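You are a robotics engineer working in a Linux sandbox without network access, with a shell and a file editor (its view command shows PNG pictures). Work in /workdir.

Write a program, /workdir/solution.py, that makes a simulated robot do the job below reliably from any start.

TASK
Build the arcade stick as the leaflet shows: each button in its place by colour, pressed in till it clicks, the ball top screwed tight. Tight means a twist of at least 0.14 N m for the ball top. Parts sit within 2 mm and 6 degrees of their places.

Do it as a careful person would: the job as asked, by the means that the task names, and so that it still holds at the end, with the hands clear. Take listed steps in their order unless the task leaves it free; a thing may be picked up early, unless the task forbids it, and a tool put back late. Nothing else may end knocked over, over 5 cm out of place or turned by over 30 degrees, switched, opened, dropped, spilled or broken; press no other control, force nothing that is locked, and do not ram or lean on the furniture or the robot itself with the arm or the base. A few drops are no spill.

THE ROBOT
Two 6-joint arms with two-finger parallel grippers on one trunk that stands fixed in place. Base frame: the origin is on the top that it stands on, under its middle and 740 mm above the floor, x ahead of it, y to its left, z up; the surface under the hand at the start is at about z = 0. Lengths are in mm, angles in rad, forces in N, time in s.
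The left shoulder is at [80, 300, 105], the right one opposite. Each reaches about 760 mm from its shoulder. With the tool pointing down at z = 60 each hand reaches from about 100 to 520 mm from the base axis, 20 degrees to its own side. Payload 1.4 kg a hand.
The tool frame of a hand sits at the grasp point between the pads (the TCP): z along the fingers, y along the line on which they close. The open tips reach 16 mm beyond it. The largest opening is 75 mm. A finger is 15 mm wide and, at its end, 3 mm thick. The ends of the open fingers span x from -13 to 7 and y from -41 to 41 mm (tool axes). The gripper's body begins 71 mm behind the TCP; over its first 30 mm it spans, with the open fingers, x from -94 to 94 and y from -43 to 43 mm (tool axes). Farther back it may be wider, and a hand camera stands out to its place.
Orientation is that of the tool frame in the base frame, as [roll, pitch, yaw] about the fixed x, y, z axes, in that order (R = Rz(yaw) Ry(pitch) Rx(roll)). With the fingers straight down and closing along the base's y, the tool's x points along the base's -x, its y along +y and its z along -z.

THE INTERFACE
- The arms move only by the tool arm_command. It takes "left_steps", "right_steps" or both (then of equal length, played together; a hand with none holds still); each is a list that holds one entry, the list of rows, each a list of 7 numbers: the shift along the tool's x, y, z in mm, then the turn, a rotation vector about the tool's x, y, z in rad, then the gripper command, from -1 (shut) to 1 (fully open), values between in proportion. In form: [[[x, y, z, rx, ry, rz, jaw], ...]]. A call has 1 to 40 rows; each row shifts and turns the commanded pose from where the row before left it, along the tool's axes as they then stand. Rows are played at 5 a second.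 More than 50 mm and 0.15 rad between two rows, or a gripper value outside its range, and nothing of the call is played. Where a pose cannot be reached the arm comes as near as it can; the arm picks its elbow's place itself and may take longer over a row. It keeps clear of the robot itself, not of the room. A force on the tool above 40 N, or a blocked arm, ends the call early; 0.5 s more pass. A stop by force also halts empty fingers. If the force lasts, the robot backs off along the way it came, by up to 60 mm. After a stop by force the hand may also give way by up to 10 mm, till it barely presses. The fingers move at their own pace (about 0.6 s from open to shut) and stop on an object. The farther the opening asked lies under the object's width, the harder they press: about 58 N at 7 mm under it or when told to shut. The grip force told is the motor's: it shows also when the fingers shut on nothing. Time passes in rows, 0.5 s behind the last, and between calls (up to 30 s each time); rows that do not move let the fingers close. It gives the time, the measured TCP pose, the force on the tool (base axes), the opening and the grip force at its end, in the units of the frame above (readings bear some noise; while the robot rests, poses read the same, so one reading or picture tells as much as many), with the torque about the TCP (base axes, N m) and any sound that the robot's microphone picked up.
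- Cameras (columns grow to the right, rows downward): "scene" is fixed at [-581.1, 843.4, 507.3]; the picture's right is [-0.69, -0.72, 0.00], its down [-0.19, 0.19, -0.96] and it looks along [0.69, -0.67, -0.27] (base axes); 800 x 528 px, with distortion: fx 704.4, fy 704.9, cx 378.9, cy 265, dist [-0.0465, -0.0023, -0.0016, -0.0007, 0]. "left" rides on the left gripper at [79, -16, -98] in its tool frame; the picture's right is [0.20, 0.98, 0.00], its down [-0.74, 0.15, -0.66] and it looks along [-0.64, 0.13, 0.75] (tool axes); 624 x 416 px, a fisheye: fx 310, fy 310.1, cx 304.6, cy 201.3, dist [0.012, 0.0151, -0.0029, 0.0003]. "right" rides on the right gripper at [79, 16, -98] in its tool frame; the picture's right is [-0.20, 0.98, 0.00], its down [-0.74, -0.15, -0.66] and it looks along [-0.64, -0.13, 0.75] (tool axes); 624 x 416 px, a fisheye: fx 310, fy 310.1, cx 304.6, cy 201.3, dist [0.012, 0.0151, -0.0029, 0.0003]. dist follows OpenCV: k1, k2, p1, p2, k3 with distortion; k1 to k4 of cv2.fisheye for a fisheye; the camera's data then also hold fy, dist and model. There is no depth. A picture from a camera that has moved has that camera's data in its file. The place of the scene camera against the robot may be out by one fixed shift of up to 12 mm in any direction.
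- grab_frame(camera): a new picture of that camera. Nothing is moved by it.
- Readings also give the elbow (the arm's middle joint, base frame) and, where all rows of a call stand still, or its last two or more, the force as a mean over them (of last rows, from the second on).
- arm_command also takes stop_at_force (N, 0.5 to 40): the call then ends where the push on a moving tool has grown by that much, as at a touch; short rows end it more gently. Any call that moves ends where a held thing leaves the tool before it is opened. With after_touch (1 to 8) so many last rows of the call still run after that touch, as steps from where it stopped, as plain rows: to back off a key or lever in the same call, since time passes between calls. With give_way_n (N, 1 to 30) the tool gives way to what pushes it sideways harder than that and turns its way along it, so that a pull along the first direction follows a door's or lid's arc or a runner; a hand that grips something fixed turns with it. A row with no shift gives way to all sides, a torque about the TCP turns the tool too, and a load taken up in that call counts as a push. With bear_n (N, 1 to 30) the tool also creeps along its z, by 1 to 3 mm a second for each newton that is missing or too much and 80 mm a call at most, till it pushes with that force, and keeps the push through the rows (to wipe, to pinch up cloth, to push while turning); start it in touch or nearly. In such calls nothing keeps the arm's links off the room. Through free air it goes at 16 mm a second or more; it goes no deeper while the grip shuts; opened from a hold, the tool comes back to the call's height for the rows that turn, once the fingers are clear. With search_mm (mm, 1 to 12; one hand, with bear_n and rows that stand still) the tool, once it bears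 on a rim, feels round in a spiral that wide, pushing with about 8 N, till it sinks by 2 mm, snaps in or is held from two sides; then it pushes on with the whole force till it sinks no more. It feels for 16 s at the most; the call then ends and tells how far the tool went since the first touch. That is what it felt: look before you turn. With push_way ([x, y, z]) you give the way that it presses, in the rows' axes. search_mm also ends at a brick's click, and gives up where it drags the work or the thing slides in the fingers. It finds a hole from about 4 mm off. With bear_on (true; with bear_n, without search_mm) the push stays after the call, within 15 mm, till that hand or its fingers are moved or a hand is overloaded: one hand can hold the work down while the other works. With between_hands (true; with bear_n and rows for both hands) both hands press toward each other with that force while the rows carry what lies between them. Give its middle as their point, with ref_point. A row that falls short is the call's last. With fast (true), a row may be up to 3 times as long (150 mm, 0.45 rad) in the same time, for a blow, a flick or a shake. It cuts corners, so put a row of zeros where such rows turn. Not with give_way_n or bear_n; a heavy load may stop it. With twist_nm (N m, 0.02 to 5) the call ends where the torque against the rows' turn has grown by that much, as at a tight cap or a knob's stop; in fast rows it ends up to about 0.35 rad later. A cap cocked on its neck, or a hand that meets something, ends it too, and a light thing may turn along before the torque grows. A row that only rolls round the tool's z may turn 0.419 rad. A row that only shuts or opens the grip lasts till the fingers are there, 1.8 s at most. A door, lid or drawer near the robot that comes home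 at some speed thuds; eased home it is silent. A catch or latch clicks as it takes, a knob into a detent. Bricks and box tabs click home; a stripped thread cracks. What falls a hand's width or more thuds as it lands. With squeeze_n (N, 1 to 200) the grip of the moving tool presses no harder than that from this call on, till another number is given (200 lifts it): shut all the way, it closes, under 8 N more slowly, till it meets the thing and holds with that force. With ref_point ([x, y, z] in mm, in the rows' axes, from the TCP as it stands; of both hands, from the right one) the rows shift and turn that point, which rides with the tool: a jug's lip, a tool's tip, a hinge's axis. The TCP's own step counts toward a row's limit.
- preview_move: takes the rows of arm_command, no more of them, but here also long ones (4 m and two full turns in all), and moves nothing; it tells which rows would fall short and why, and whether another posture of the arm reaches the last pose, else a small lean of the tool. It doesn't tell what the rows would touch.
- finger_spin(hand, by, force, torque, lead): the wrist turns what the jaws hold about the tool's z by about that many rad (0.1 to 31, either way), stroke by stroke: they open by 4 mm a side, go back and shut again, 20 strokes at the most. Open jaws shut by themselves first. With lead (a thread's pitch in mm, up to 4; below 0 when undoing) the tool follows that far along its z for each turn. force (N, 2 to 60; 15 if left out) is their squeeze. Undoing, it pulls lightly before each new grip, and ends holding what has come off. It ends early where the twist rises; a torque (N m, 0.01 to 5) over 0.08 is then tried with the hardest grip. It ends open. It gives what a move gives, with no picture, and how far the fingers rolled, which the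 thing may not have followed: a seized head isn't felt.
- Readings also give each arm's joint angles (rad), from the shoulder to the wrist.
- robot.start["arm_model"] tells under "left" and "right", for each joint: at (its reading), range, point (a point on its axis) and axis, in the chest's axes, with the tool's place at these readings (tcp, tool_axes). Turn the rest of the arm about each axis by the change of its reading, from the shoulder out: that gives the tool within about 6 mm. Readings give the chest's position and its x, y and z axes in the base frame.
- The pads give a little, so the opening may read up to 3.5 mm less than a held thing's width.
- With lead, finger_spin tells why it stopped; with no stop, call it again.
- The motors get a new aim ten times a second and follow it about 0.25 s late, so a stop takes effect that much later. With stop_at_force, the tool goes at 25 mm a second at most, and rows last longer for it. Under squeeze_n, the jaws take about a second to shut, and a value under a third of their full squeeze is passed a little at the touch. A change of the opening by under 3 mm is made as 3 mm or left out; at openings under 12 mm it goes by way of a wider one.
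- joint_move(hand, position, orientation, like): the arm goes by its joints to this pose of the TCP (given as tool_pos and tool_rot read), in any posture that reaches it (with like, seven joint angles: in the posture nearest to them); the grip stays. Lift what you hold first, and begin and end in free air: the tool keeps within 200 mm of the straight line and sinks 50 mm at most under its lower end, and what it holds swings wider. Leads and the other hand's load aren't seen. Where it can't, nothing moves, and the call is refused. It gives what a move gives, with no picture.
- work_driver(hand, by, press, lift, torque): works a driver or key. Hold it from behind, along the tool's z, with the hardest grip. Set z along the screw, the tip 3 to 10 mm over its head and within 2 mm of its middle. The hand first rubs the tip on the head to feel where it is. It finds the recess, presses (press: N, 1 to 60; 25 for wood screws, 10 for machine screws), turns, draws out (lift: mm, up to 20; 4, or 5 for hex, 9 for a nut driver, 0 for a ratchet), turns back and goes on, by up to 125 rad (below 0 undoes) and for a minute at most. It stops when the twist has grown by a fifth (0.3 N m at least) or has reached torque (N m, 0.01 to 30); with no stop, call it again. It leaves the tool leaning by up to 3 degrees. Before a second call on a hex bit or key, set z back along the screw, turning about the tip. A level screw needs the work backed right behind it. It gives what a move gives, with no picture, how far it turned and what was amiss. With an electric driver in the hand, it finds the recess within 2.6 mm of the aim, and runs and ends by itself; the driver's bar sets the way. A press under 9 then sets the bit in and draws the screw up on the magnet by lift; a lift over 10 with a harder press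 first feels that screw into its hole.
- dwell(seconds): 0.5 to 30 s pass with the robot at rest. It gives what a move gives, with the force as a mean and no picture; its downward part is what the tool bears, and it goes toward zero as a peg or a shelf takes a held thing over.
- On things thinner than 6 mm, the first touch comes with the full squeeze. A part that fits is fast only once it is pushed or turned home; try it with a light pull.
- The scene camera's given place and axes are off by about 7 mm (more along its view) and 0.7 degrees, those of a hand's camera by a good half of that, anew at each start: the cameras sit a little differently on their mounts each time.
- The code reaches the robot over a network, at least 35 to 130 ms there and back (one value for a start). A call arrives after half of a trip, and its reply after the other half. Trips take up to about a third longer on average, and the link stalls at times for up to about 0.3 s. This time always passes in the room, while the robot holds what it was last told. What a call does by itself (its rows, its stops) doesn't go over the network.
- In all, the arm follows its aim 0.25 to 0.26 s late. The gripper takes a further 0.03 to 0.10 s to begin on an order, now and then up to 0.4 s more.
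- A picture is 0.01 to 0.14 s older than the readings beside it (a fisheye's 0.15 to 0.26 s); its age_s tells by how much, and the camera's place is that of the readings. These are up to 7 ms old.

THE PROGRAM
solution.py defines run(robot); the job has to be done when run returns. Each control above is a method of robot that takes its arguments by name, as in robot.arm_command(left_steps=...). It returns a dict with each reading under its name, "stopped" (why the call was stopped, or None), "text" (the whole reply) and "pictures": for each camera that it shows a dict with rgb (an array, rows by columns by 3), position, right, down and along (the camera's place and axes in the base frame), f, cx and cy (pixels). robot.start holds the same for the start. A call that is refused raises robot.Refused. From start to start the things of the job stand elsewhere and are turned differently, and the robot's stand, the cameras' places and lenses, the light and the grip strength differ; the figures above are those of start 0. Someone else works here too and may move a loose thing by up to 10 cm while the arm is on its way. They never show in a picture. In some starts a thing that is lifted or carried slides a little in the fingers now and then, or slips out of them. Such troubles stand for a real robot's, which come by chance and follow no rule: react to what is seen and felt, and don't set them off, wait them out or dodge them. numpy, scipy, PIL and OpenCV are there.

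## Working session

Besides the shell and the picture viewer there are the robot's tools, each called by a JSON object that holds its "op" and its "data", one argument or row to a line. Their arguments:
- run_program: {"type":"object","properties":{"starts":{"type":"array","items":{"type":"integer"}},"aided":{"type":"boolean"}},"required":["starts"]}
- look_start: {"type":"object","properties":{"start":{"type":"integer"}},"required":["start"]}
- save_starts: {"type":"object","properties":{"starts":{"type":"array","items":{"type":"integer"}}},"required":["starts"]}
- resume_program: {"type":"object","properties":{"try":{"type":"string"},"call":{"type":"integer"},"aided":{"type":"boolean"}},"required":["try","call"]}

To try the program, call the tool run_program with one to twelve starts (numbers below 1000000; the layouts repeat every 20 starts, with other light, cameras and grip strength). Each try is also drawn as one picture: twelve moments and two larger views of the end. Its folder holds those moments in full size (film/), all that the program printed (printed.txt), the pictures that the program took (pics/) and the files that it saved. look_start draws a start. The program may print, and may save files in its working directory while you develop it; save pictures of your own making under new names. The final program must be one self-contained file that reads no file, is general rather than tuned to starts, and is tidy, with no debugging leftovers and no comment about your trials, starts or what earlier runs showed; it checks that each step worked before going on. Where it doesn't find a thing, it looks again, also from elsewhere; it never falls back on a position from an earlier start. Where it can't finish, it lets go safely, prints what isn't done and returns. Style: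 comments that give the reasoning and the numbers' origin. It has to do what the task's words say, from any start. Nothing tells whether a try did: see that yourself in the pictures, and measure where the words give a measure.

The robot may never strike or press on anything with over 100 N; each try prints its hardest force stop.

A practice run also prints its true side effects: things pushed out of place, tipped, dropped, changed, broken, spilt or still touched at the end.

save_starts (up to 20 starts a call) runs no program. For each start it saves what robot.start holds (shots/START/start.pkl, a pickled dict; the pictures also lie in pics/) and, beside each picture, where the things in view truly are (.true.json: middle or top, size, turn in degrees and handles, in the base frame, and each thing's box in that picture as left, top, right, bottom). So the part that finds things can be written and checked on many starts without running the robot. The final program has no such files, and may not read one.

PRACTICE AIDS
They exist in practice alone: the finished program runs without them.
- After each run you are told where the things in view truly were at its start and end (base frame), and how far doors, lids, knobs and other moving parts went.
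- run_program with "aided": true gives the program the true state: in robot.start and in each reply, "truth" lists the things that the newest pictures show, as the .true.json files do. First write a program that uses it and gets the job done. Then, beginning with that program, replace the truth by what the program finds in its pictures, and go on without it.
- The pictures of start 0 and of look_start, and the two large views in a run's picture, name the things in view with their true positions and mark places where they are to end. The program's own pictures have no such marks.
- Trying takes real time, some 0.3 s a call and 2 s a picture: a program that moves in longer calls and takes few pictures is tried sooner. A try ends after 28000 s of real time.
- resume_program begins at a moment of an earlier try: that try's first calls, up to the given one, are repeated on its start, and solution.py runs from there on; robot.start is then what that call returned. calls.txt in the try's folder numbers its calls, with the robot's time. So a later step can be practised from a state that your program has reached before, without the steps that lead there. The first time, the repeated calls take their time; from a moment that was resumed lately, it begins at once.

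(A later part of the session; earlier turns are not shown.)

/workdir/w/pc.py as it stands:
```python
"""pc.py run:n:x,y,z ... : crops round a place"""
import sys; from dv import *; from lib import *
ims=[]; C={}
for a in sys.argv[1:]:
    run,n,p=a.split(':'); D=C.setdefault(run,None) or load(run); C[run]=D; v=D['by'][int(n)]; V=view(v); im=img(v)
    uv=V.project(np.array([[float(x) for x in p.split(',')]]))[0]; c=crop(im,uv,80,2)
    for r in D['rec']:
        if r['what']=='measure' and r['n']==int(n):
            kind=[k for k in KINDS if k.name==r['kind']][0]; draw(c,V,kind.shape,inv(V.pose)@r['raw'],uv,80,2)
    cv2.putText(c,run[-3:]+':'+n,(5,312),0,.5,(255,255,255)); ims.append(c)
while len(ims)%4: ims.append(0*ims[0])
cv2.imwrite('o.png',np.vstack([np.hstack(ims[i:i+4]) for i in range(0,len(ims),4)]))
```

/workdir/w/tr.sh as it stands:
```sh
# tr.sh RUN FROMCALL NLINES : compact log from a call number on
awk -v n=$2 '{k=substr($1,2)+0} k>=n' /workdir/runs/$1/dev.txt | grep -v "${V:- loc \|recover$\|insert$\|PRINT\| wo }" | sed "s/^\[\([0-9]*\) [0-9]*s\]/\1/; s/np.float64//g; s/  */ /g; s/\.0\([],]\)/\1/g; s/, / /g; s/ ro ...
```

{"op": "run_program", "data": {
  "starts": [160,161,162,163,164,165,166,167,168,169],
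  "aided": true
}}

```text
start 160: the program ran to its end; ended at 1751 s after 991 calls; force stops 1, the hardest at 42 N; side effects: none; picture: runs/025_start160/film.png
truly, at the start (base frame, mm): shaft sleeve middle [196.0, 156.0, 6.0], turned 91.0 degrees; dust washer middle [245.0, 206.0, 12.0], turned -90.0 degrees; teal button middle [497.0, 108.0, 19.0], turned -38.0 degrees; yellow button middle [379.0, -302.0, 20.0], turned 8.0 degrees; red button middle [320.0, 256.0, 20.0], turned 73.0 degrees; purple button middle [305.0, -204.0, 20.0], turned -90.0 degrees; red button middle [451.0, -229.0, 20.0], turned -147.0 degrees; purple button middle [488.0, 242.0, 20.0], turned 60.0 degrees; yellow button middle [240.0, -348.0, 18.0], turned -6.0 degrees; teal button middle [403.0, 187.0, 20.0], turned 64.0 degrees; small white button middle [388.0, 244.0, 20.0], turned -18.0 degrees; small white button middle [547.0, -372.0, 16.0], turned -42.0 degrees; ball top middle [370.0, -204.0, 21.0], turned -90.0 degrees; microfibre cloth middle [335.0, 462.0, 15.0], its own corners [[419.0, 430.0, 9.0], [357.0, 485.0, 1.0], [215.0, 510.0, 1.0], [357.0, 359.0, 1.0]], 26% lying open; arcade stick case middle [350.0, -14.0, 48.0], turned -90.0 degrees; arcade kit mat middle [350.0, -14.0, 7.0], turned -90.0 degrees
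truly, at the end (base frame, mm): shaft sleeve middle [274.0, 201.0, 10.0], turned 159.0 degrees; dust washer middle [346.0, 75.0, 57.0], turned -175.0 degrees; teal button middle [321.0, -121.0, 48.0], turned -85.0 degrees; yellow button middle [368.0, -47.0, 48.0], turned 53.0 degrees; red button middle [368.0, -84.0, 48.0], turned -166.0 degrees; purple button middle [362.0, -121.0, 48.0], turned -75.0 degrees; red button middle [314.0, -10.0, 48.0], turned -117.0 degrees; purple button middle [327.0, -47.0, 48.0], turned 15.0 degrees; yellow button middle [327.0, -84.0, 48.0], turned -134.0 degrees; teal button middle [355.0, -10.0, 48.0], turned 11.0 degrees; small white button middle [417.0, 8.0, 48.0], turned 166.0 degrees; small white button middle [417.0, -30.0, 48.0], turned 122.0 degrees; ball top middle [347.0, 74.0, 99.0], turned -134.0 degrees; microfibre cloth middle [335.0, 462.0, 15.0], its own corners [[419.0, 430.0, 9.0], [357.0, 485.0, 1.0], [215.0, 510.0, 1.0], [357.0, 359.0, 1.0]], 26% lying open; arcade stick case middle [351.0, -14.0, 48.0], turned -90.0 degrees; arcade kit mat middle [351.0, -14.0, 7.0], turned -90.0 degrees
FAILED shaft sleeve None 689

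start 161: the program ran to its end; ended at 1603 s after 958 calls; force stops 0; side effects: none; picture: runs/025_start161/film.png
truly, at the start (base frame, mm): shaft sleeve middle [386.0, 276.0, 17.0], turned -178.0 degrees; dust washer middle [245.0, 206.0, 12.0], turned -90.0 degrees; teal button middle [430.0, 176.0, 20.0], turned -90.0 degrees; yellow button middle [390.0, -298.0, 20.0], turned 45.0 degrees; red button middle [276.0, 310.0, 19.0], turned 74.0 degrees; purple button middle [305.0, -204.0, 20.0], turned -90.0 degrees; red button middle [483.0, -193.0, 20.0], turned -102.0 degrees; purple button middle [484.0, 312.0, 19.0], turned -74.0 degrees; yellow button middle [289.0, -273.0, 20.0], turned -135.0 degrees; teal button middle [363.0, 185.0, 20.0], turned 14.0 degrees; small white button middle [403.0, 240.0, 20.0], turned -20.0 degrees; small white button middle [530.0, -286.0, 16.0], turned 120.0 degrees; ball top middle [370.0, -204.0, 21.0], turned -90.0 degrees; microfibre cloth middle [335.0, 462.0, 15.0], its own corners [[419.0, 430.0, 9.0], [357.0, 485.0, 1.0], [215.0, 510.0, 1.0], [357.0, 359.0, 1.0]], 26% lying open; arcade stick case middle [350.0, -14.0, 48.0], turned -90.0 degrees; arcade kit mat middle [350.0, -14.0, 7.0], turned -90.0 degrees
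truly, at the end (base frame, mm): shaft sleeve middle [346.0, 74.0, 69.0], turned 88.0 degrees; dust washer middle [346.0, 74.0, 57.0], turned -115.0 degrees; teal button middle [319.0, -121.0, 48.0], turned -105.0 degrees; yellow button middle [367.0, -47.0, 48.0], turned 60.0 degrees; red button middle [367.0, -84.0, 48.0], turned -31.0 degrees; purple button middle [326.0, -47.0, 48.0], turned 135.0 degrees; red button middle [313.0, -10.0, 48.0], turned -52.0 degrees; purple button middle [360.0, -121.0, 48.0], turned 45.0 degrees; yellow button middle [326.0, -84.0, 48.0], turned 44.0 degrees; teal button middle [354.0, -10.0, 48.0], turned -42.0 degrees; small white button middle [416.0, 8.0, 48.0], turned -34.0 degrees; small white button middle [416.0, -30.0, 48.0], turned 150.0 degrees; microfibre cloth middle [335.0, 462.0, 15.0], its own corners [[419.0, 430.0, 9.0], [357.0, 485.0, 1.0], [215.0, 510.0, 1.0], [357.0, 359.0, 1.0]], 26% lying open; arcade stick case middle [350.0, -14.0, 48.0], turned -90.0 degrees
FAILED ball top None 957

start 162: the program ran to its end; ended at 1704 s after 1087 calls; force stops 0; side effects: none; picture: runs/025_start162/film.png
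truly, at the start (base frame, mm): shaft sleeve middle [390.0, 286.0, 17.0], turned -42.0 degrees; dust washer middle [245.0, 206.0, 12.0], turned -90.0 degrees; teal button middle [476.0, 186.0, 20.0], turned 40.0 degrees; yellow button middle [357.0, -311.0, 20.0], turned -76.0 degrees; red button middle [304.0, 314.0, 18.0], turned 28.0 degrees; purple button middle [313.0, -204.0, 20.0], turned -94.0 degrees; red button middle [428.0, -222.0, 20.0], turned -112.0 degrees; purple button middle [486.0, 274.0, 20.0], turned -99.0 degrees; yellow button middle [228.0, -301.0, 20.0], turned -146.0 degrees; teal button middle [345.0, 187.0, 20.0], turned 47.0 degrees; small white button middle [370.0, 241.0, 20.0], turned -90.0 degrees; small white button middle [447.0, -292.0, 20.0], turned 114.0 degrees; ball top middle [370.0, -204.0, 21.0], turned -90.0 degrees; microfibre cloth middle [335.0, 462.0, 15.0], its own corners [[419.0, 430.0, 9.0], [357.0, 485.0, 1.0], [215.0, 510.0, 1.0], [357.0, 359.0, 1.0]], 26% lying open; arcade stick case middle [350.0, -14.0, 48.0], turned -90.0 degrees; arcade kit mat middle [350.0, -14.0, 7.0], turned -90.0 degrees
truly, at the end (base frame, mm): shaft sleeve middle [346.0, 74.0, 69.0], turned 97.0 degrees; dust washer middle [346.0, 74.0, 57.0], turned -121.0 degrees; teal button middle [354.0, -10.0, 48.0], turned -16.0 degrees; yellow button middle [326.0, -84.0, 48.0], turned 136.0 degrees; red button middle [313.0, -10.0, 48.0], turned -59.0 degrees; purple button middle [360.0, -121.0, 48.0], turned -79.0 degrees; red button middle [367.0, -84.0, 48.0], turned -97.0 degrees; purple button middle [326.0, -47.0, 48.0], turned -158.0 degrees; yellow button middle [367.0, -47.0, 48.0], turned -101.0 degrees; teal button middle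 [319.0, -121.0, 48.0], turned 5.0 degrees; small white button middle [416.0, -30.0, 48.0], turned -120.0 degrees; small white button middle [416.0, 8.0, 48.0], turned 159.0 degrees; ball top middle [144.0, 8.0, 16.0], turned 28.0 degrees; microfibre cloth middle [335.0, 462.0, 15.0], its own corners [[419.0, 430.0, 9.0], [357.0, 485.0, 1.0], [215.0, 510.0, 1.0], [357.0, 359.0, 1.0]], 26% lying open; arcade stick case middle [350.0, -14.0, 48.0], turned -90.0 degrees
FAILED ball top None 1086

start 163: the program ran to its end; ended at 2661 s after 1655 calls; force stops 0; side effects: none; picture: runs/025_start163/film.png
truly, at the start (base frame, mm): shaft sleeve middle [268.0, 123.0, 17.0], turned -63.0 degrees; dust washer middle [195.0, 156.0, 12.0], turned -90.0 degrees; teal button middle [415.0, 122.0, 20.0], turned 44.0 degrees; yellow button middle [320.0, -319.0, 20.0], turned -90.0 degrees; red button middle [257.0, 273.0, 16.0], turned -3.0 degrees; purple button middle [152.0, -222.0, 18.0], turned -131.0 degrees; red button middle [385.0, -254.0, 20.0], turned -90.0 degrees; purple button middle [427.0, 189.0, 20.0], turned -28.0 degrees; yellow button middle [226.0, -331.0, 20.0], turned -57.0 degrees; teal button middle [315.0, 126.0, 20.0], turned -90.0 degrees; small white button middle [329.0, 210.0, 20.0], turned -23.0 degrees; small white button middle [396.0, -327.0, 20.0], turned 16.0 degrees; ball top middle [320.0, -254.0, 21.0], turned -90.0 degrees; microfibre cloth middle [285.0, 412.0, 15.0], its own corners [[369.0, 380.0, 9.0], [307.0, 435.0, 1.0], [165.0, 460.0, 1.0], [307.0, 309.0, 1.0]], 26% lying open; arcade stick case middle [300.0, -64.0, 48.0], turned -90.0 degrees; arcade stick leaflet middle [562.0, -69.0, 133.0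], turned -90.0 degrees
truly, at the end (base frame, mm): shaft sleeve middle [297.0, 24.0, 69.0], turned 150.0 degrees; dust washer middle [297.0, 24.0, 57.0], turned -113.0 degrees; teal button middle [269.0, -170.0, 48.0], turned -1.0 degrees; yellow button middle [317.0, -96.0, 48.0], turned -60.0 degrees; red button middle [263.0, -59.0, 48.0], turned -38.0 degrees; purple button middle [310.0, -170.0, 48.0], turned 179.0 degrees; red button middle [317.0, -133.0, 48.0], turned 0.0 degrees; purple button middle [276.0, -96.0, 48.0], turned -90.0 degrees; yellow button middle [276.0, -133.0, 48.0], turned 115.0 degrees; teal button middle [304.0, -59.0, 48.0], turned -105.0 degrees; small white button middle [366.0, -79.0, 48.0], turned -39.0 degrees; small white button middle [366.0, -41.0, 48.0], turned 44.0 degrees; ball top middle [296.0, 25.0, 99.0], turned -171.0 degrees; microfibre cloth middle [285.0, 412.0, 15.0], its own corners [[369.0, 380.0, 9.0], [307.0, 435.0, 1.0], [165.0, 460.0, 1.0], [307.0, 309.0, 1.0]], 26% lying open; arcade stick case middle [300.0, -63.0, 48.0], turned -90.0 degrees; arcade kit mat middle [300.0, -64.0, 7.0], turned -90.0 degrees

start 164: the program ran to its end; ended at 1427 s after 869 calls; force stops 0; side effects: none; picture: runs/025_start164/film.png
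truly, at the start (base frame, mm): shaft sleeve middle [416.0, 415.0, 13.0], turned -123.0 degrees; dust washer middle [195.0, 306.0, 12.0], turned -90.0 degrees; teal button middle [437.0, 256.0, 20.0], turned 62.0 degrees; yellow button middle [321.0, -302.0, 16.0], turned 136.0 degrees; red button middle [248.0, 321.0, 20.0], turned -4.0 degrees; purple button middle [255.0, -104.0, 20.0], turned -90.0 degrees; red button middle [385.0, -104.0, 20.0], turned -90.0 degrees; purple button middle [432.0, 330.0, 20.0], turned 153.0 degrees; yellow button middle [185.0, -145.0, 20.0], turned 50.0 degrees; teal button middle [315.0, 276.0, 20.0], turned -90.0 degrees; small white button middle [332.0, 324.0, 20.0], turned 178.0 degrees; small white button middle [414.0, -291.0, 16.0], turned -141.0 degrees; ball top middle [320.0, -104.0, 21.0], turned -90.0 degrees; arcade stick case middle [300.0, 86.0, 48.0], turned -90.0 degrees; arcade stick leaflet middle [581.0, 117.0, 133.0], turned -91.0 degrees; arcade kit mat middle [300.0, 86.0, 7.0], turned -90.0 degrees
truly, at the end (base frame, mm): shaft sleeve middle [296.0, 174.0, 69.0], turned 87.0 degrees; dust washer middle [297.0, 174.0, 57.0], turned -51.0 degrees; teal button middle [269.0, -21.0, 48.0], turned -29.0 degrees; yellow button middle [317.0, 53.0, 48.0], turned -164.0 degrees; red button middle [263.0, 90.0, 48.0], turned 80.0 degrees; purple button middle [310.0, -21.0, 48.0], turned -75.0 degrees; red button middle [317.0, 16.0, 48.0], turned -47.0 degrees; purple button middle [276.0, 53.0, 48.0], turned 93.0 degrees; yellow button middle [276.0, 16.0, 48.0], turned -147.0 degrees; teal button middle [304.0, 90.0, 48.0], turned -120.0 degrees; small white button middle [366.0, 108.0, 48.0], turned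 103.0 degrees; small white button middle [366.0, 70.0, 48.0], turned -79.0 degrees; ball top middle [296.0, 174.0, 99.0], turned -128.0 degrees; microfibre cloth middle [285.0, 562.0, 15.0], its own corners [[369.0, 530.0, 9.0], [307.0, 585.0, 1.0], [165.0, 610.0, 1.0], [307.0, 459.0, 1.0]], 26% lying open; arcade stick case middle [300.0, 86.0, 48.0], turned -90.0 degrees; arcade kit mat middle [300.0, 86.0, 7.0], turned -90.0 degrees

start 165: the program ran to its end; ended at 1490 s after 938 calls; force stops 1, the hardest at 40 N; side effects: none; picture: runs/025_start165/film.png
truly, at the start (base frame, mm): shaft sleeve middle [232.0, 248.0, 17.0], turned 60.0 degrees; dust washer middle [245.0, 306.0, 12.0], turned -90.0 degrees; teal button middle [430.0, 276.0, 20.0], turned -90.0 degrees; yellow button middle [401.0, -232.0, 20.0], turned 174.0 degrees; red button middle [335.0, 354.0, 20.0], turned -63.0 degrees; purple button middle [305.0, -104.0, 20.0], turned -90.0 degrees; red button middle [435.0, -104.0, 20.0], turned -90.0 degrees; purple button middle [483.0, 367.0, 20.0], turned 64.0 degrees; yellow button middle [277.0, -201.0, 20.0], turned 87.0 degrees; teal button middle [350.0, 287.0, 20.0], turned -30.0 degrees; small white button middle [405.0, 387.0, 20.0], turned -95.0 degrees; small white button middle [523.0, -219.0, 16.0], turned 6.0 degrees; ball top middle [370.0, -104.0, 21.0], turned -90.0 degrees; arcade stick case middle [350.0, 86.0, 48.0], turned -90.0 degrees; arcade stick leaflet middle [624.0, 179.0, 133.0], turned -89.0 degrees; arcade kit mat middle [350.0, 86.0, 7.0], turned -90.0 degrees
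truly, at the end (base frame, mm): shaft sleeve middle [347.0, 174.0, 69.0], turned -128.0 degrees; dust washer middle [347.0, 173.0, 57.0], turned -120.0 degrees; teal button middle [319.0, -21.0, 48.0], turned -151.0 degrees; yellow button middle [367.0, 53.0, 48.0], turned -135.0 degrees; red button middle [367.0, 16.0, 48.0], turned -123.0 degrees; purple button middle [360.0, -21.0, 48.0], turned -74.0 degrees; red button middle [313.0, 90.0, 48.0], turned -45.0 degrees; purple button middle [326.0, 53.0, 48.0], turned -72.0 degrees; yellow button middle [326.0, 16.0, 48.0], turned 138.0 degrees; teal button middle [354.0, 90.0, 48.0], turned -60.0 degrees; small white button middle [416.0, 108.0, 48.0], turned -94.0 degrees; small white button middle [416.0, 70.0, 48.0], turned 60.0 degrees; ball top middle [710.0, -174.0, 16.0], turned -123.0 degrees; microfibre cloth middle [335.0, 562.0, 15.0], its own corners [[419.0, 530.0, 9.0], [357.0, 585.0, 1.0], [215.0, 610.0, 1.0], [357.0, 459.0, 1.0]], 26% lying open; arcade stick case middle [350.0, 86.0, 48.0], turned -90.0 degrees; arcade stick leaflet middle [624.0, 179.0, 133.0], turned -89.0 degrees
FAILED ball top None 937

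start 166: the program ran to its end; ended at 1585 s after 918 calls; force stops 0; side effects: none; picture: runs/025_start166/film.png
truly, at the start (base frame, mm): shaft sleeve middle [201.0, 356.0, 13.0], turned 73.0 degrees; dust washer middle [245.0, 306.0, 12.0], turned -90.0 degrees; teal button middle [496.0, 186.0, 19.0], turned -150.0 degrees; yellow button middle [392.0, -219.0, 20.0], turned 171.0 degrees; red button middle [305.0, 341.0, 20.0], turned -90.0 degrees; purple button middle [305.0, -104.0, 20.0], turned -90.0 degrees; red button middle [435.0, -104.0, 20.0], turned -90.0 degrees; purple button middle [435.0, 341.0, 20.0], turned -90.0 degrees; yellow button middle [283.0, -216.0, 20.0], turned 78.0 degrees; teal button middle [365.0, 276.0, 20.0], turned -90.0 degrees; small white button middle [370.0, 341.0, 20.0], turned -90.0 degrees; small white button middle [557.0, -193.0, 16.0], turned 12.0 degrees; ball top middle [370.0, -104.0, 21.0], turned -90.0 degrees; arcade stick case middle [350.0, 86.0, 48.0], turned -90.0 degrees; arcade kit mat middle [350.0, 86.0, 7.0], turned -90.0 degrees; microfibre cloth middle [335.0, 562.0, 15.0], its own corners [[419.0, 530.0, 9.0], [357.0, 585.0, 1.0], [215.0, 610.0, 1.0], [357.0, 459.0, 1.0]], 26% lying open
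truly, at the end (base frame, mm): shaft sleeve middle [346.0, 174.0, 69.0], turned -84.0 degrees; dust washer middle [346.0, 174.0, 57.0], turned -121.0 degrees; teal button middle [496.0, 186.0, 19.0], turned -150.0 degrees; yellow button middle [367.0, 53.0, 48.0], turned -130.0 degrees; red button middle [367.0, 16.0, 48.0], turned -150.0 degrees; purple button middle [326.0, 53.0, 48.0], turned -75.0 degrees; red button middle [313.0, 90.0, 48.0], turned -45.0 degrees; purple button middle [360.0, -21.0, 48.0], turned -135.0 degrees; yellow button middle [326.0, 16.0, 48.0], turned -164.0 degrees; teal button middle [354.0, 90.0, 48.0], turned 117.0 degrees; small white button middle [416.0, 108.0, 48.0], turned -120.0 degrees; small white button middle [416.0, 70.0, 48.0], turned 136.0 degrees; ball top middle [346.0, 174.0, 99.0], turned -108.0 degrees; microfibre cloth middle [335.0, 562.0, 15.0], its own corners [[419.0, 530.0, 9.0], [357.0, 585.0, 1.0], [215.0, 610.0, 1.0], [357.0, 459.0, 1.0]], 26% lying open; arcade stick case middle [350.0, 86.0, 48.0], turned -90.0 degrees; arcade kit mat middle [350.0, 86.0, 7.0], turned -90.0 degrees
FAILED teal button 9 549

start 167: the program ran to its end; ended at 1414 s after 849 calls; force stops 0; side effects: none; picture: runs/025_start167/film.png
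truly, at the start (base frame, mm): shaft sleeve middle [484.0, 289.0, 17.0], turned 137.0 degrees; dust washer middle [245.0, 206.0, 12.0], turned -90.0 degrees; teal button middle [430.0, 176.0, 20.0], turned -90.0 degrees; yellow button middle [382.0, -289.0, 20.0], turned -76.0 degrees; red button middle [259.0, 274.0, 20.0], turned 136.0 degrees; purple button middle [305.0, -204.0, 20.0], turned -90.0 degrees; red button middle [474.0, -215.0, 20.0], turned -12.0 degrees; purple button middle [435.0, 241.0, 20.0], turned -90.0 degrees; yellow button middle [268.0, -345.0, 18.0], turned 109.0 degrees; teal button middle [365.0, 176.0, 20.0], turned -90.0 degrees; small white button middle [370.0, 241.0, 20.0], turned -90.0 degrees; small white button middle [472.0, -288.0, 20.0], turned 15.0 degrees; ball top middle [370.0, -204.0, 21.0], turned -90.0 degrees; microfibre cloth middle [335.0, 462.0, 15.0], its own corners [[419.0, 430.0, 9.0], [357.0, 485.0, 1.0], [215.0, 510.0, 1.0], [357.0, 359.0, 1.0]], 26% lying open; arcade stick case middle [350.0, -14.0, 48.0], turned -90.0 degrees; arcade kit mat middle [350.0, -14.0, 7.0], turned -90.0 degrees
truly, at the end (base frame, mm): shaft sleeve middle [347.0, 74.0, 69.0], turned 117.0 degrees; dust washer middle [347.0, 74.0, 57.0], turned -86.0 degrees; teal button middle [319.0, -121.0, 48.0], turned -133.0 degrees; yellow button middle [326.0, -84.0, 48.0], turned 122.0 degrees; red button middle [367.0, -84.0, 48.0], turned 90.0 degrees; purple button middle [360.0, -121.0, 48.0], turned -135.0 degrees; red button middle [313.0, -10.0, 48.0], turned 48.0 degrees; purple button middle [326.0, -47.0, 48.0], turned 164.0 degrees; yellow button middle [367.0, -47.0, 48.0], turned 169.0 degrees; teal button middle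 [354.0, -10.0, 48.0], turned -120.0 degrees; small white button middle [416.0, 8.0, 48.0], turned -120.0 degrees; small white button middle [469.0, -79.0, 17.0], turned 84.0 degrees; ball top middle [346.0, 74.0, 99.0], turned -39.0 degrees; microfibre cloth middle [335.0, 462.0, 15.0], its own corners [[419.0, 430.0, 9.0], [357.0, 485.0, 1.0], [215.0, 510.0, 1.0], [357.0, 359.0, 1.0]], 26% lying open; arcade stick case middle [350.0, -14.0, 48.0], turned -90.0 degrees
FAILED white button 1 164

start 168: the program ran to its end; ended at 1644 s after 990 calls; force stops 0; side effects: none; picture: runs/025_start168/film.png
truly, at the start (base frame, mm): shaft sleeve middle [194.0, 220.0, 6.0], turned -93.0 degrees; dust washer middle [245.0, 306.0, 12.0], turned -90.0 degrees; teal button middle [430.0, 276.0, 20.0], turned -90.0 degrees; yellow button middle [370.0, -169.0, 20.0], turned -90.0 degrees; red button middle [264.0, 359.0, 20.0], turned 115.0 degrees; purple button middle [204.0, -59.0, 19.0], turned -87.0 degrees; red button middle [435.0, -104.0, 20.0], turned -90.0 degrees; purple button middle [427.0, 384.0, 20.0], turned 84.0 degrees; yellow button middle [282.0, -214.0, 20.0], turned -45.0 degrees; teal button middle [365.0, 276.0, 20.0], turned -90.0 degrees; small white button middle [370.0, 341.0, 20.0], turned -90.0 degrees; small white button middle [435.0, -169.0, 20.0], turned -90.0 degrees; ball top middle [332.0, -110.0, 21.0], turned 149.0 degrees; arcade stick case middle [350.0, 86.0, 48.0], turned -90.0 degrees; arcade kit mat middle [350.0, 86.0, 7.0], turned -90.0 degrees; arcade stick leaflet middle [612.0, 108.0, 133.0], turned -89.0 degrees
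truly, at the end (base frame, mm): shaft sleeve middle [346.0, 174.0, 69.0], turned -16.0 degrees; dust washer middle [347.0, 173.0, 57.0], turned 127.0 degrees; teal button middle [319.0, -21.0, 48.0], turned -178.0 degrees; yellow button middle [326.0, 16.0, 48.0], turned -60.0 degrees; red button middle [367.0, 16.0, 48.0], turned 40.0 degrees; purple button middle [326.0, 53.0, 48.0], turned -57.0 degrees; red button middle [313.0, 90.0, 48.0], turned -78.0 degrees; purple button middle [360.0, -21.0, 48.0], turned 24.0 degrees; yellow button middle [367.0, 53.0, 48.0], turned 15.0 degrees; teal button middle [354.0, 90.0, 48.0], turned -77.0 degrees; small white button middle [416.0, 70.0, 48.0], turned -114.0 degrees; small white button middle [416.0, 108.0, 48.0], turned -60.0 degrees; ball top middle [346.0, 174.0, 99.0], turned -166.0 degrees; microfibre cloth middle [335.0, 562.0, 15.0], its own corners [[419.0, 530.0, 9.0], [357.0, 585.0, 1.0], [215.0, 610.0, 1.0], [357.0, 459.0, 1.0]], 26% lying open; arcade stick case middle [350.0, 86.0, 48.0], turned -90.0 degrees; arcade kit mat middle [350.0, 86.0, 7.0], turned -90.0 degrees

start 169: the program ran to its end; ended at 1916 s after 1038 calls; force stops 0; side effects: none; picture: runs/025_start169/film.png
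truly, at the start (base frame, mm): shaft sleeve middle [390.0, 291.0, 17.0], turned 90.0 degrees; dust washer middle [245.0, 206.0, 12.0], turned -90.0 degrees; teal button middle [430.0, 176.0, 20.0], turned -90.0 degrees; yellow button middle [405.0, -343.0, 18.0], turned 119.0 degrees; red button middle [313.0, 261.0, 20.0], turned 172.0 degrees; purple button middle [305.0, -204.0, 20.0], turned -90.0 degrees; red button middle [435.0, -204.0, 20.0], turned -90.0 degrees; purple button middle [500.0, 231.0, 18.0], turned -137.0 degrees; yellow button middle [314.0, -379.0, 16.0], turned 162.0 degrees; teal button middle [365.0, 176.0, 20.0], turned -90.0 degrees; small white button middle [370.0, 241.0, 20.0], turned -90.0 degrees; small white button middle [432.0, -286.0, 20.0], turned 127.0 degrees; ball top middle [370.0, -204.0, 21.0], turned -90.0 degrees; microfibre cloth middle [335.0, 462.0, 15.0], its own corners [[419.0, 430.0, 9.0], [357.0, 485.0, 1.0], [215.0, 510.0, 1.0], [357.0, 359.0, 1.0]], 26% lying open; arcade stick case middle [350.0, -14.0, 48.0], turned -90.0 degrees; arcade kit mat middle [350.0, -14.0, 7.0], turned -90.0 degrees
truly, at the end (base frame, mm): shaft sleeve middle [347.0, 74.0, 69.0], turned 74.0 degrees; dust washer middle [347.0, 75.0, 57.0], turned -173.0 degrees; teal button middle [320.0, -121.0, 48.0], turned 107.0 degrees; yellow button middle [327.0, -84.0, 48.0], turned -137.0 degrees; red button middle [314.0, -10.0, 48.0], turned 115.0 degrees; purple button middle [361.0, -121.0, 48.0], turned -75.0 degrees; red button middle [368.0, -84.0, 48.0], turned -74.0 degrees; purple button middle [327.0, -47.0, 48.0], turned -153.0 degrees; yellow button middle [368.0, -47.0, 48.0], turned -137.0 degrees; teal button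 middle [355.0, -10.0, 48.0], turned -152.0 degrees; small white button middle [417.0, -30.0, 48.0], turned -130.0 degrees; small white button middle [417.0, 8.0, 48.0], turned -97.0 degrees; ball top middle [347.0, 74.0, 99.0], turned -58.0 degrees; microfibre cloth middle [335.0, 462.0, 15.0], its own corners [[419.0, 430.0, 9.0], [357.0, 485.0, 1.0], [215.0, 510.0, 1.0], [357.0, 359.0, 1.0]], 26% lying open; arcade stick case middle [351.0, -14.0, 48.0], turned -90.0 degrees
```

```bash
cd /workdir; grep -n "teal" runs/025_start166/dev.txt | head -8 | cut -c1-330; n=$(grep "===== teal button 9" runs/025_start166/dev.txt | sed 's/^\[\([0-9]*\).*/\1/'); W=120 sh w/tr.sh 025_start166 $n 26; echo; W=120 sh w/tr.sh 025_start167 88 26
```

```text
8:[59 116s] parts 13 [('dust w', 247.0, 305.0), ('teal b', 499.0, 184.0), ('teal b', 373.0, 278.0), ('shaft ', 204.0, 355.0), ('red bu', 304.0, 341.0), ('purple', 438.0, 340.0), ('white ', 372.0, 341.0), ('yellow', 281.0, -219.0), ('red bu', 437.0, -103.0), ('purple', 303.0, -102.0), ('ball t', 369.0, -104.0), ('yellow', 392.0, 
110:[221 458s] ===== teal button 2 t 391.8
111:[221 458s]  meas teal  v8 d374 True 1.69 [497.0, 184.0, 19.0] tilt 20/17 err [0.1, -1.1, -0.1]
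112:[221 458s]  meas teal  v86 d148 True 1.40 [365.0, 276.0, 20.0] tilt 0/0 err [-1.6, 1.4, 0.2]
114:[224 464s]  meas teal  v224 d169 True 1.40 [369.0, 275.0, 19.0] tilt 4/0 err [1.2, 0.3, -0.8]
116:[226 468s]  meas teal  v226 d162 True 1.45 [367.0, 275.0, 20.0] tilt 6/0 err [-0.5, 0.1, 0.0]
117:[228 470s]  meas teal  v228 d141 True 1.51 [366.0, 276.0, 21.0] tilt 0/0 err [-1.7, 1.0, 0.6]
119:[231 475s]  LEANS teal button [0.7, 0.47, 0.47, 0.6, 0.66, 0.7, 0.64, 0.65, 0.62, 0.46] true 0 now 0
495 pressed
495 ===== teal button 9 t 841.1
496 travel L [509 175 66] pitch -0.32 roll -0.31 j6 -1.9
498 meas teal v498 d170 True 1.53 [497 183 25] tilt 161/16 err [1 0 5.7]
498 travel L [497 195 56] pitch 0.54 roll -0.29 j6 -0.5
500 meas teal v500 d147 True 1.18 [494 186 17] tilt 162/16 err [-4.5 -0.2 -1.8]
500 travel L [486 185 52] pitch 0.33 roll -0.04 j6 0.6
502 meas teal v502 d155 False 0.78 [494 186 17] tilt 73/16 err [-3.1 3.3 -1.8]
502 TROUBLE in fetch none is to be seen where a hand can take it
515 meas teal v509 d374 True 1.60 [497 184 19] tilt 21/16 err [0.3 -1.1 -0.1]
515 travel L [496 190 66] pitch 0.34 roll -0.11 j6 0.0
517 meas teal v517 d157 True 1.65 [496 185 19] tilt 22/16 err [-1.3 0.2 0.2]
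517 travel L [495 186 66] pitch 0.42 roll -0.03 j6 0.0
519 meas teal v519 d155 True 1.47 [496 185 19] tilt 15/16 err [-1.8 0.8 -0.2]
519 travel L [494 192 65] pitch 0.47 roll -0.13 j6 0.0
521 meas teal v521 d155 True 1.64 [497 185 18] tilt 14/16 err [-0.7 0.7 -0.7]
523 meas teal v523 d138 False 0.00 [497 185 18] tilt 14/16 err [-0.8 0.7 -0.7]
524 TROUBLE in fetch it is not between the fingers
537 meas teal v531 d375 True 1.62 [497 184 19] tilt 21/16 err [0.1 -0.8 -0.1]
537 travel L [507 179 67] pitch -0.20 roll -0.22 j6 -1.9
539 meas teal v539 d178 True 1.52 [496 184 18] tilt 11/16 err [1 -1.2 -0.9]
539 travel L [497 190 65] pitch 0.43 roll -0.09 j6 -0.5
541 meas teal v541 d155 True 1.27 [495 185 19] tilt 18/16 err [-2.8 -1.6 0.5]
541 travel L [497 178 66] pitch 0.42 roll 0.14 j6 1.1
543 meas teal v543 d155 True 1.08 [497 185 19] tilt 16/16 err [0.2 0.9 0.3]
543 travel L [501 194 65] pitch 0.49 roll -0.19 j6 -0.5

88 meas white v88 d132 True 1.39 [476 -290 20] tilt 0/0 err [-1.5 0 0.2]
91 grip 25.8 moved [1.2 0 0] 0.39 [-0.6 0 15.3] [-0.2 0 -0.98] F [0.1 -0.5 -1.6]
91 LEANS white button [0.67 0.37 0.49 0.58 0.68 0.67 0.55 0.56 0.67 0.39] true 0 now 0
92 DROPPED at [419 -33 145]
92 TROUBLE in insert dropped on purpose
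99 meas white v99 d386 True 1.26 [477 -86 20] tilt 20/85 err [-5.1 0.9 3.1]
105 travel R [416 -35 95] pitch 0.30 j6 -0.1
107 in_place False [66. 22. -8.]
107 travel R [472 -86 68] pitch 0.30 j6 -0.5
109 meas white v109 d158 False 0.00 [477 -86 20] tilt 2/85 err [1.3 -5 3.1]
109 SEARCH
114 meas white v114 d377 True 1.58 [473 -79 20] tilt 12/85 err [2.5 0.3 3.1]
116 meas white v116 d390 True 1.61 [473 -80 20] tilt 32/85 err [1.3 1.6 3.1]
122 travel R [476 -95 65] pitch 0.31 roll 0.32 j6 -0.3
124 meas white v124 d148 True 2.00 [471 -82 20] tilt 12/85 err [-4.3 -1 3.2]
124 travel R [467 -82 69] pitch 0.20 j6 -0.5
126 meas white v126 d154 True 1.25 [469 -81 21] tilt 11/85 err [-5.9 -0.7 3.7]
126 travel R [465 -81 69] pitch 0.20 j6 -0.5
128 meas white v128 d159 False -0.00 [469 -81 21] tilt 80/85 err [-5.9 -0.6 3.7]
128 TROUBLE in fetch none is to be seen where a hand can take it
133 meas white v133 d375 True 1.54 [473 -79 20] tilt 12/85 err [2.6 0.5 3.1]
141 travel R [419 -38 95] pitch 0.30 j6 0.4
143 in_place False [66. 22. -8.]
143 travel R [469 -79 68] pitch 0.20 j6 -0.5
145 meas white v145 d159 False 0.08 [473 -79 20] tilt 2/85 err [-2.1 1.6 3.1]
145 SEARCH
```

```bash
cd /workdir/w; python3 pc.py $(for n in 498 500 502 517 521 523 539 543; do echo 025_start166:$n:496,185,19; done) $(for n in 99 109 116 124; do echo 025_start167:$n:470,-79,17; done); W=120 sh tr.sh 025_start166 544 8
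```

```text
545 meas teal v545 d153 True 1.36 [495 186 19] tilt 71/16 err [-2.9 -0.1 0.3]
545 travel L [499 184 61] pitch 0.37 j6 -0.6
547 meas teal v547 d150 True 1.59 [495 185 19] tilt 10/16 err [-2.7 -1.7 -0.1]
547 travel L [491 185 67] pitch 0.23 roll -0.06 j6 1.0
549 meas teal v549 d163 False 0.84 [495 185 19] tilt 17/16 err [-1.3 2.9 -0.1]
549 TROUBLE in fetch none is to be seen where a hand can take it
549 FAILED
550 ===== shaft sleeve None t 955.0
```

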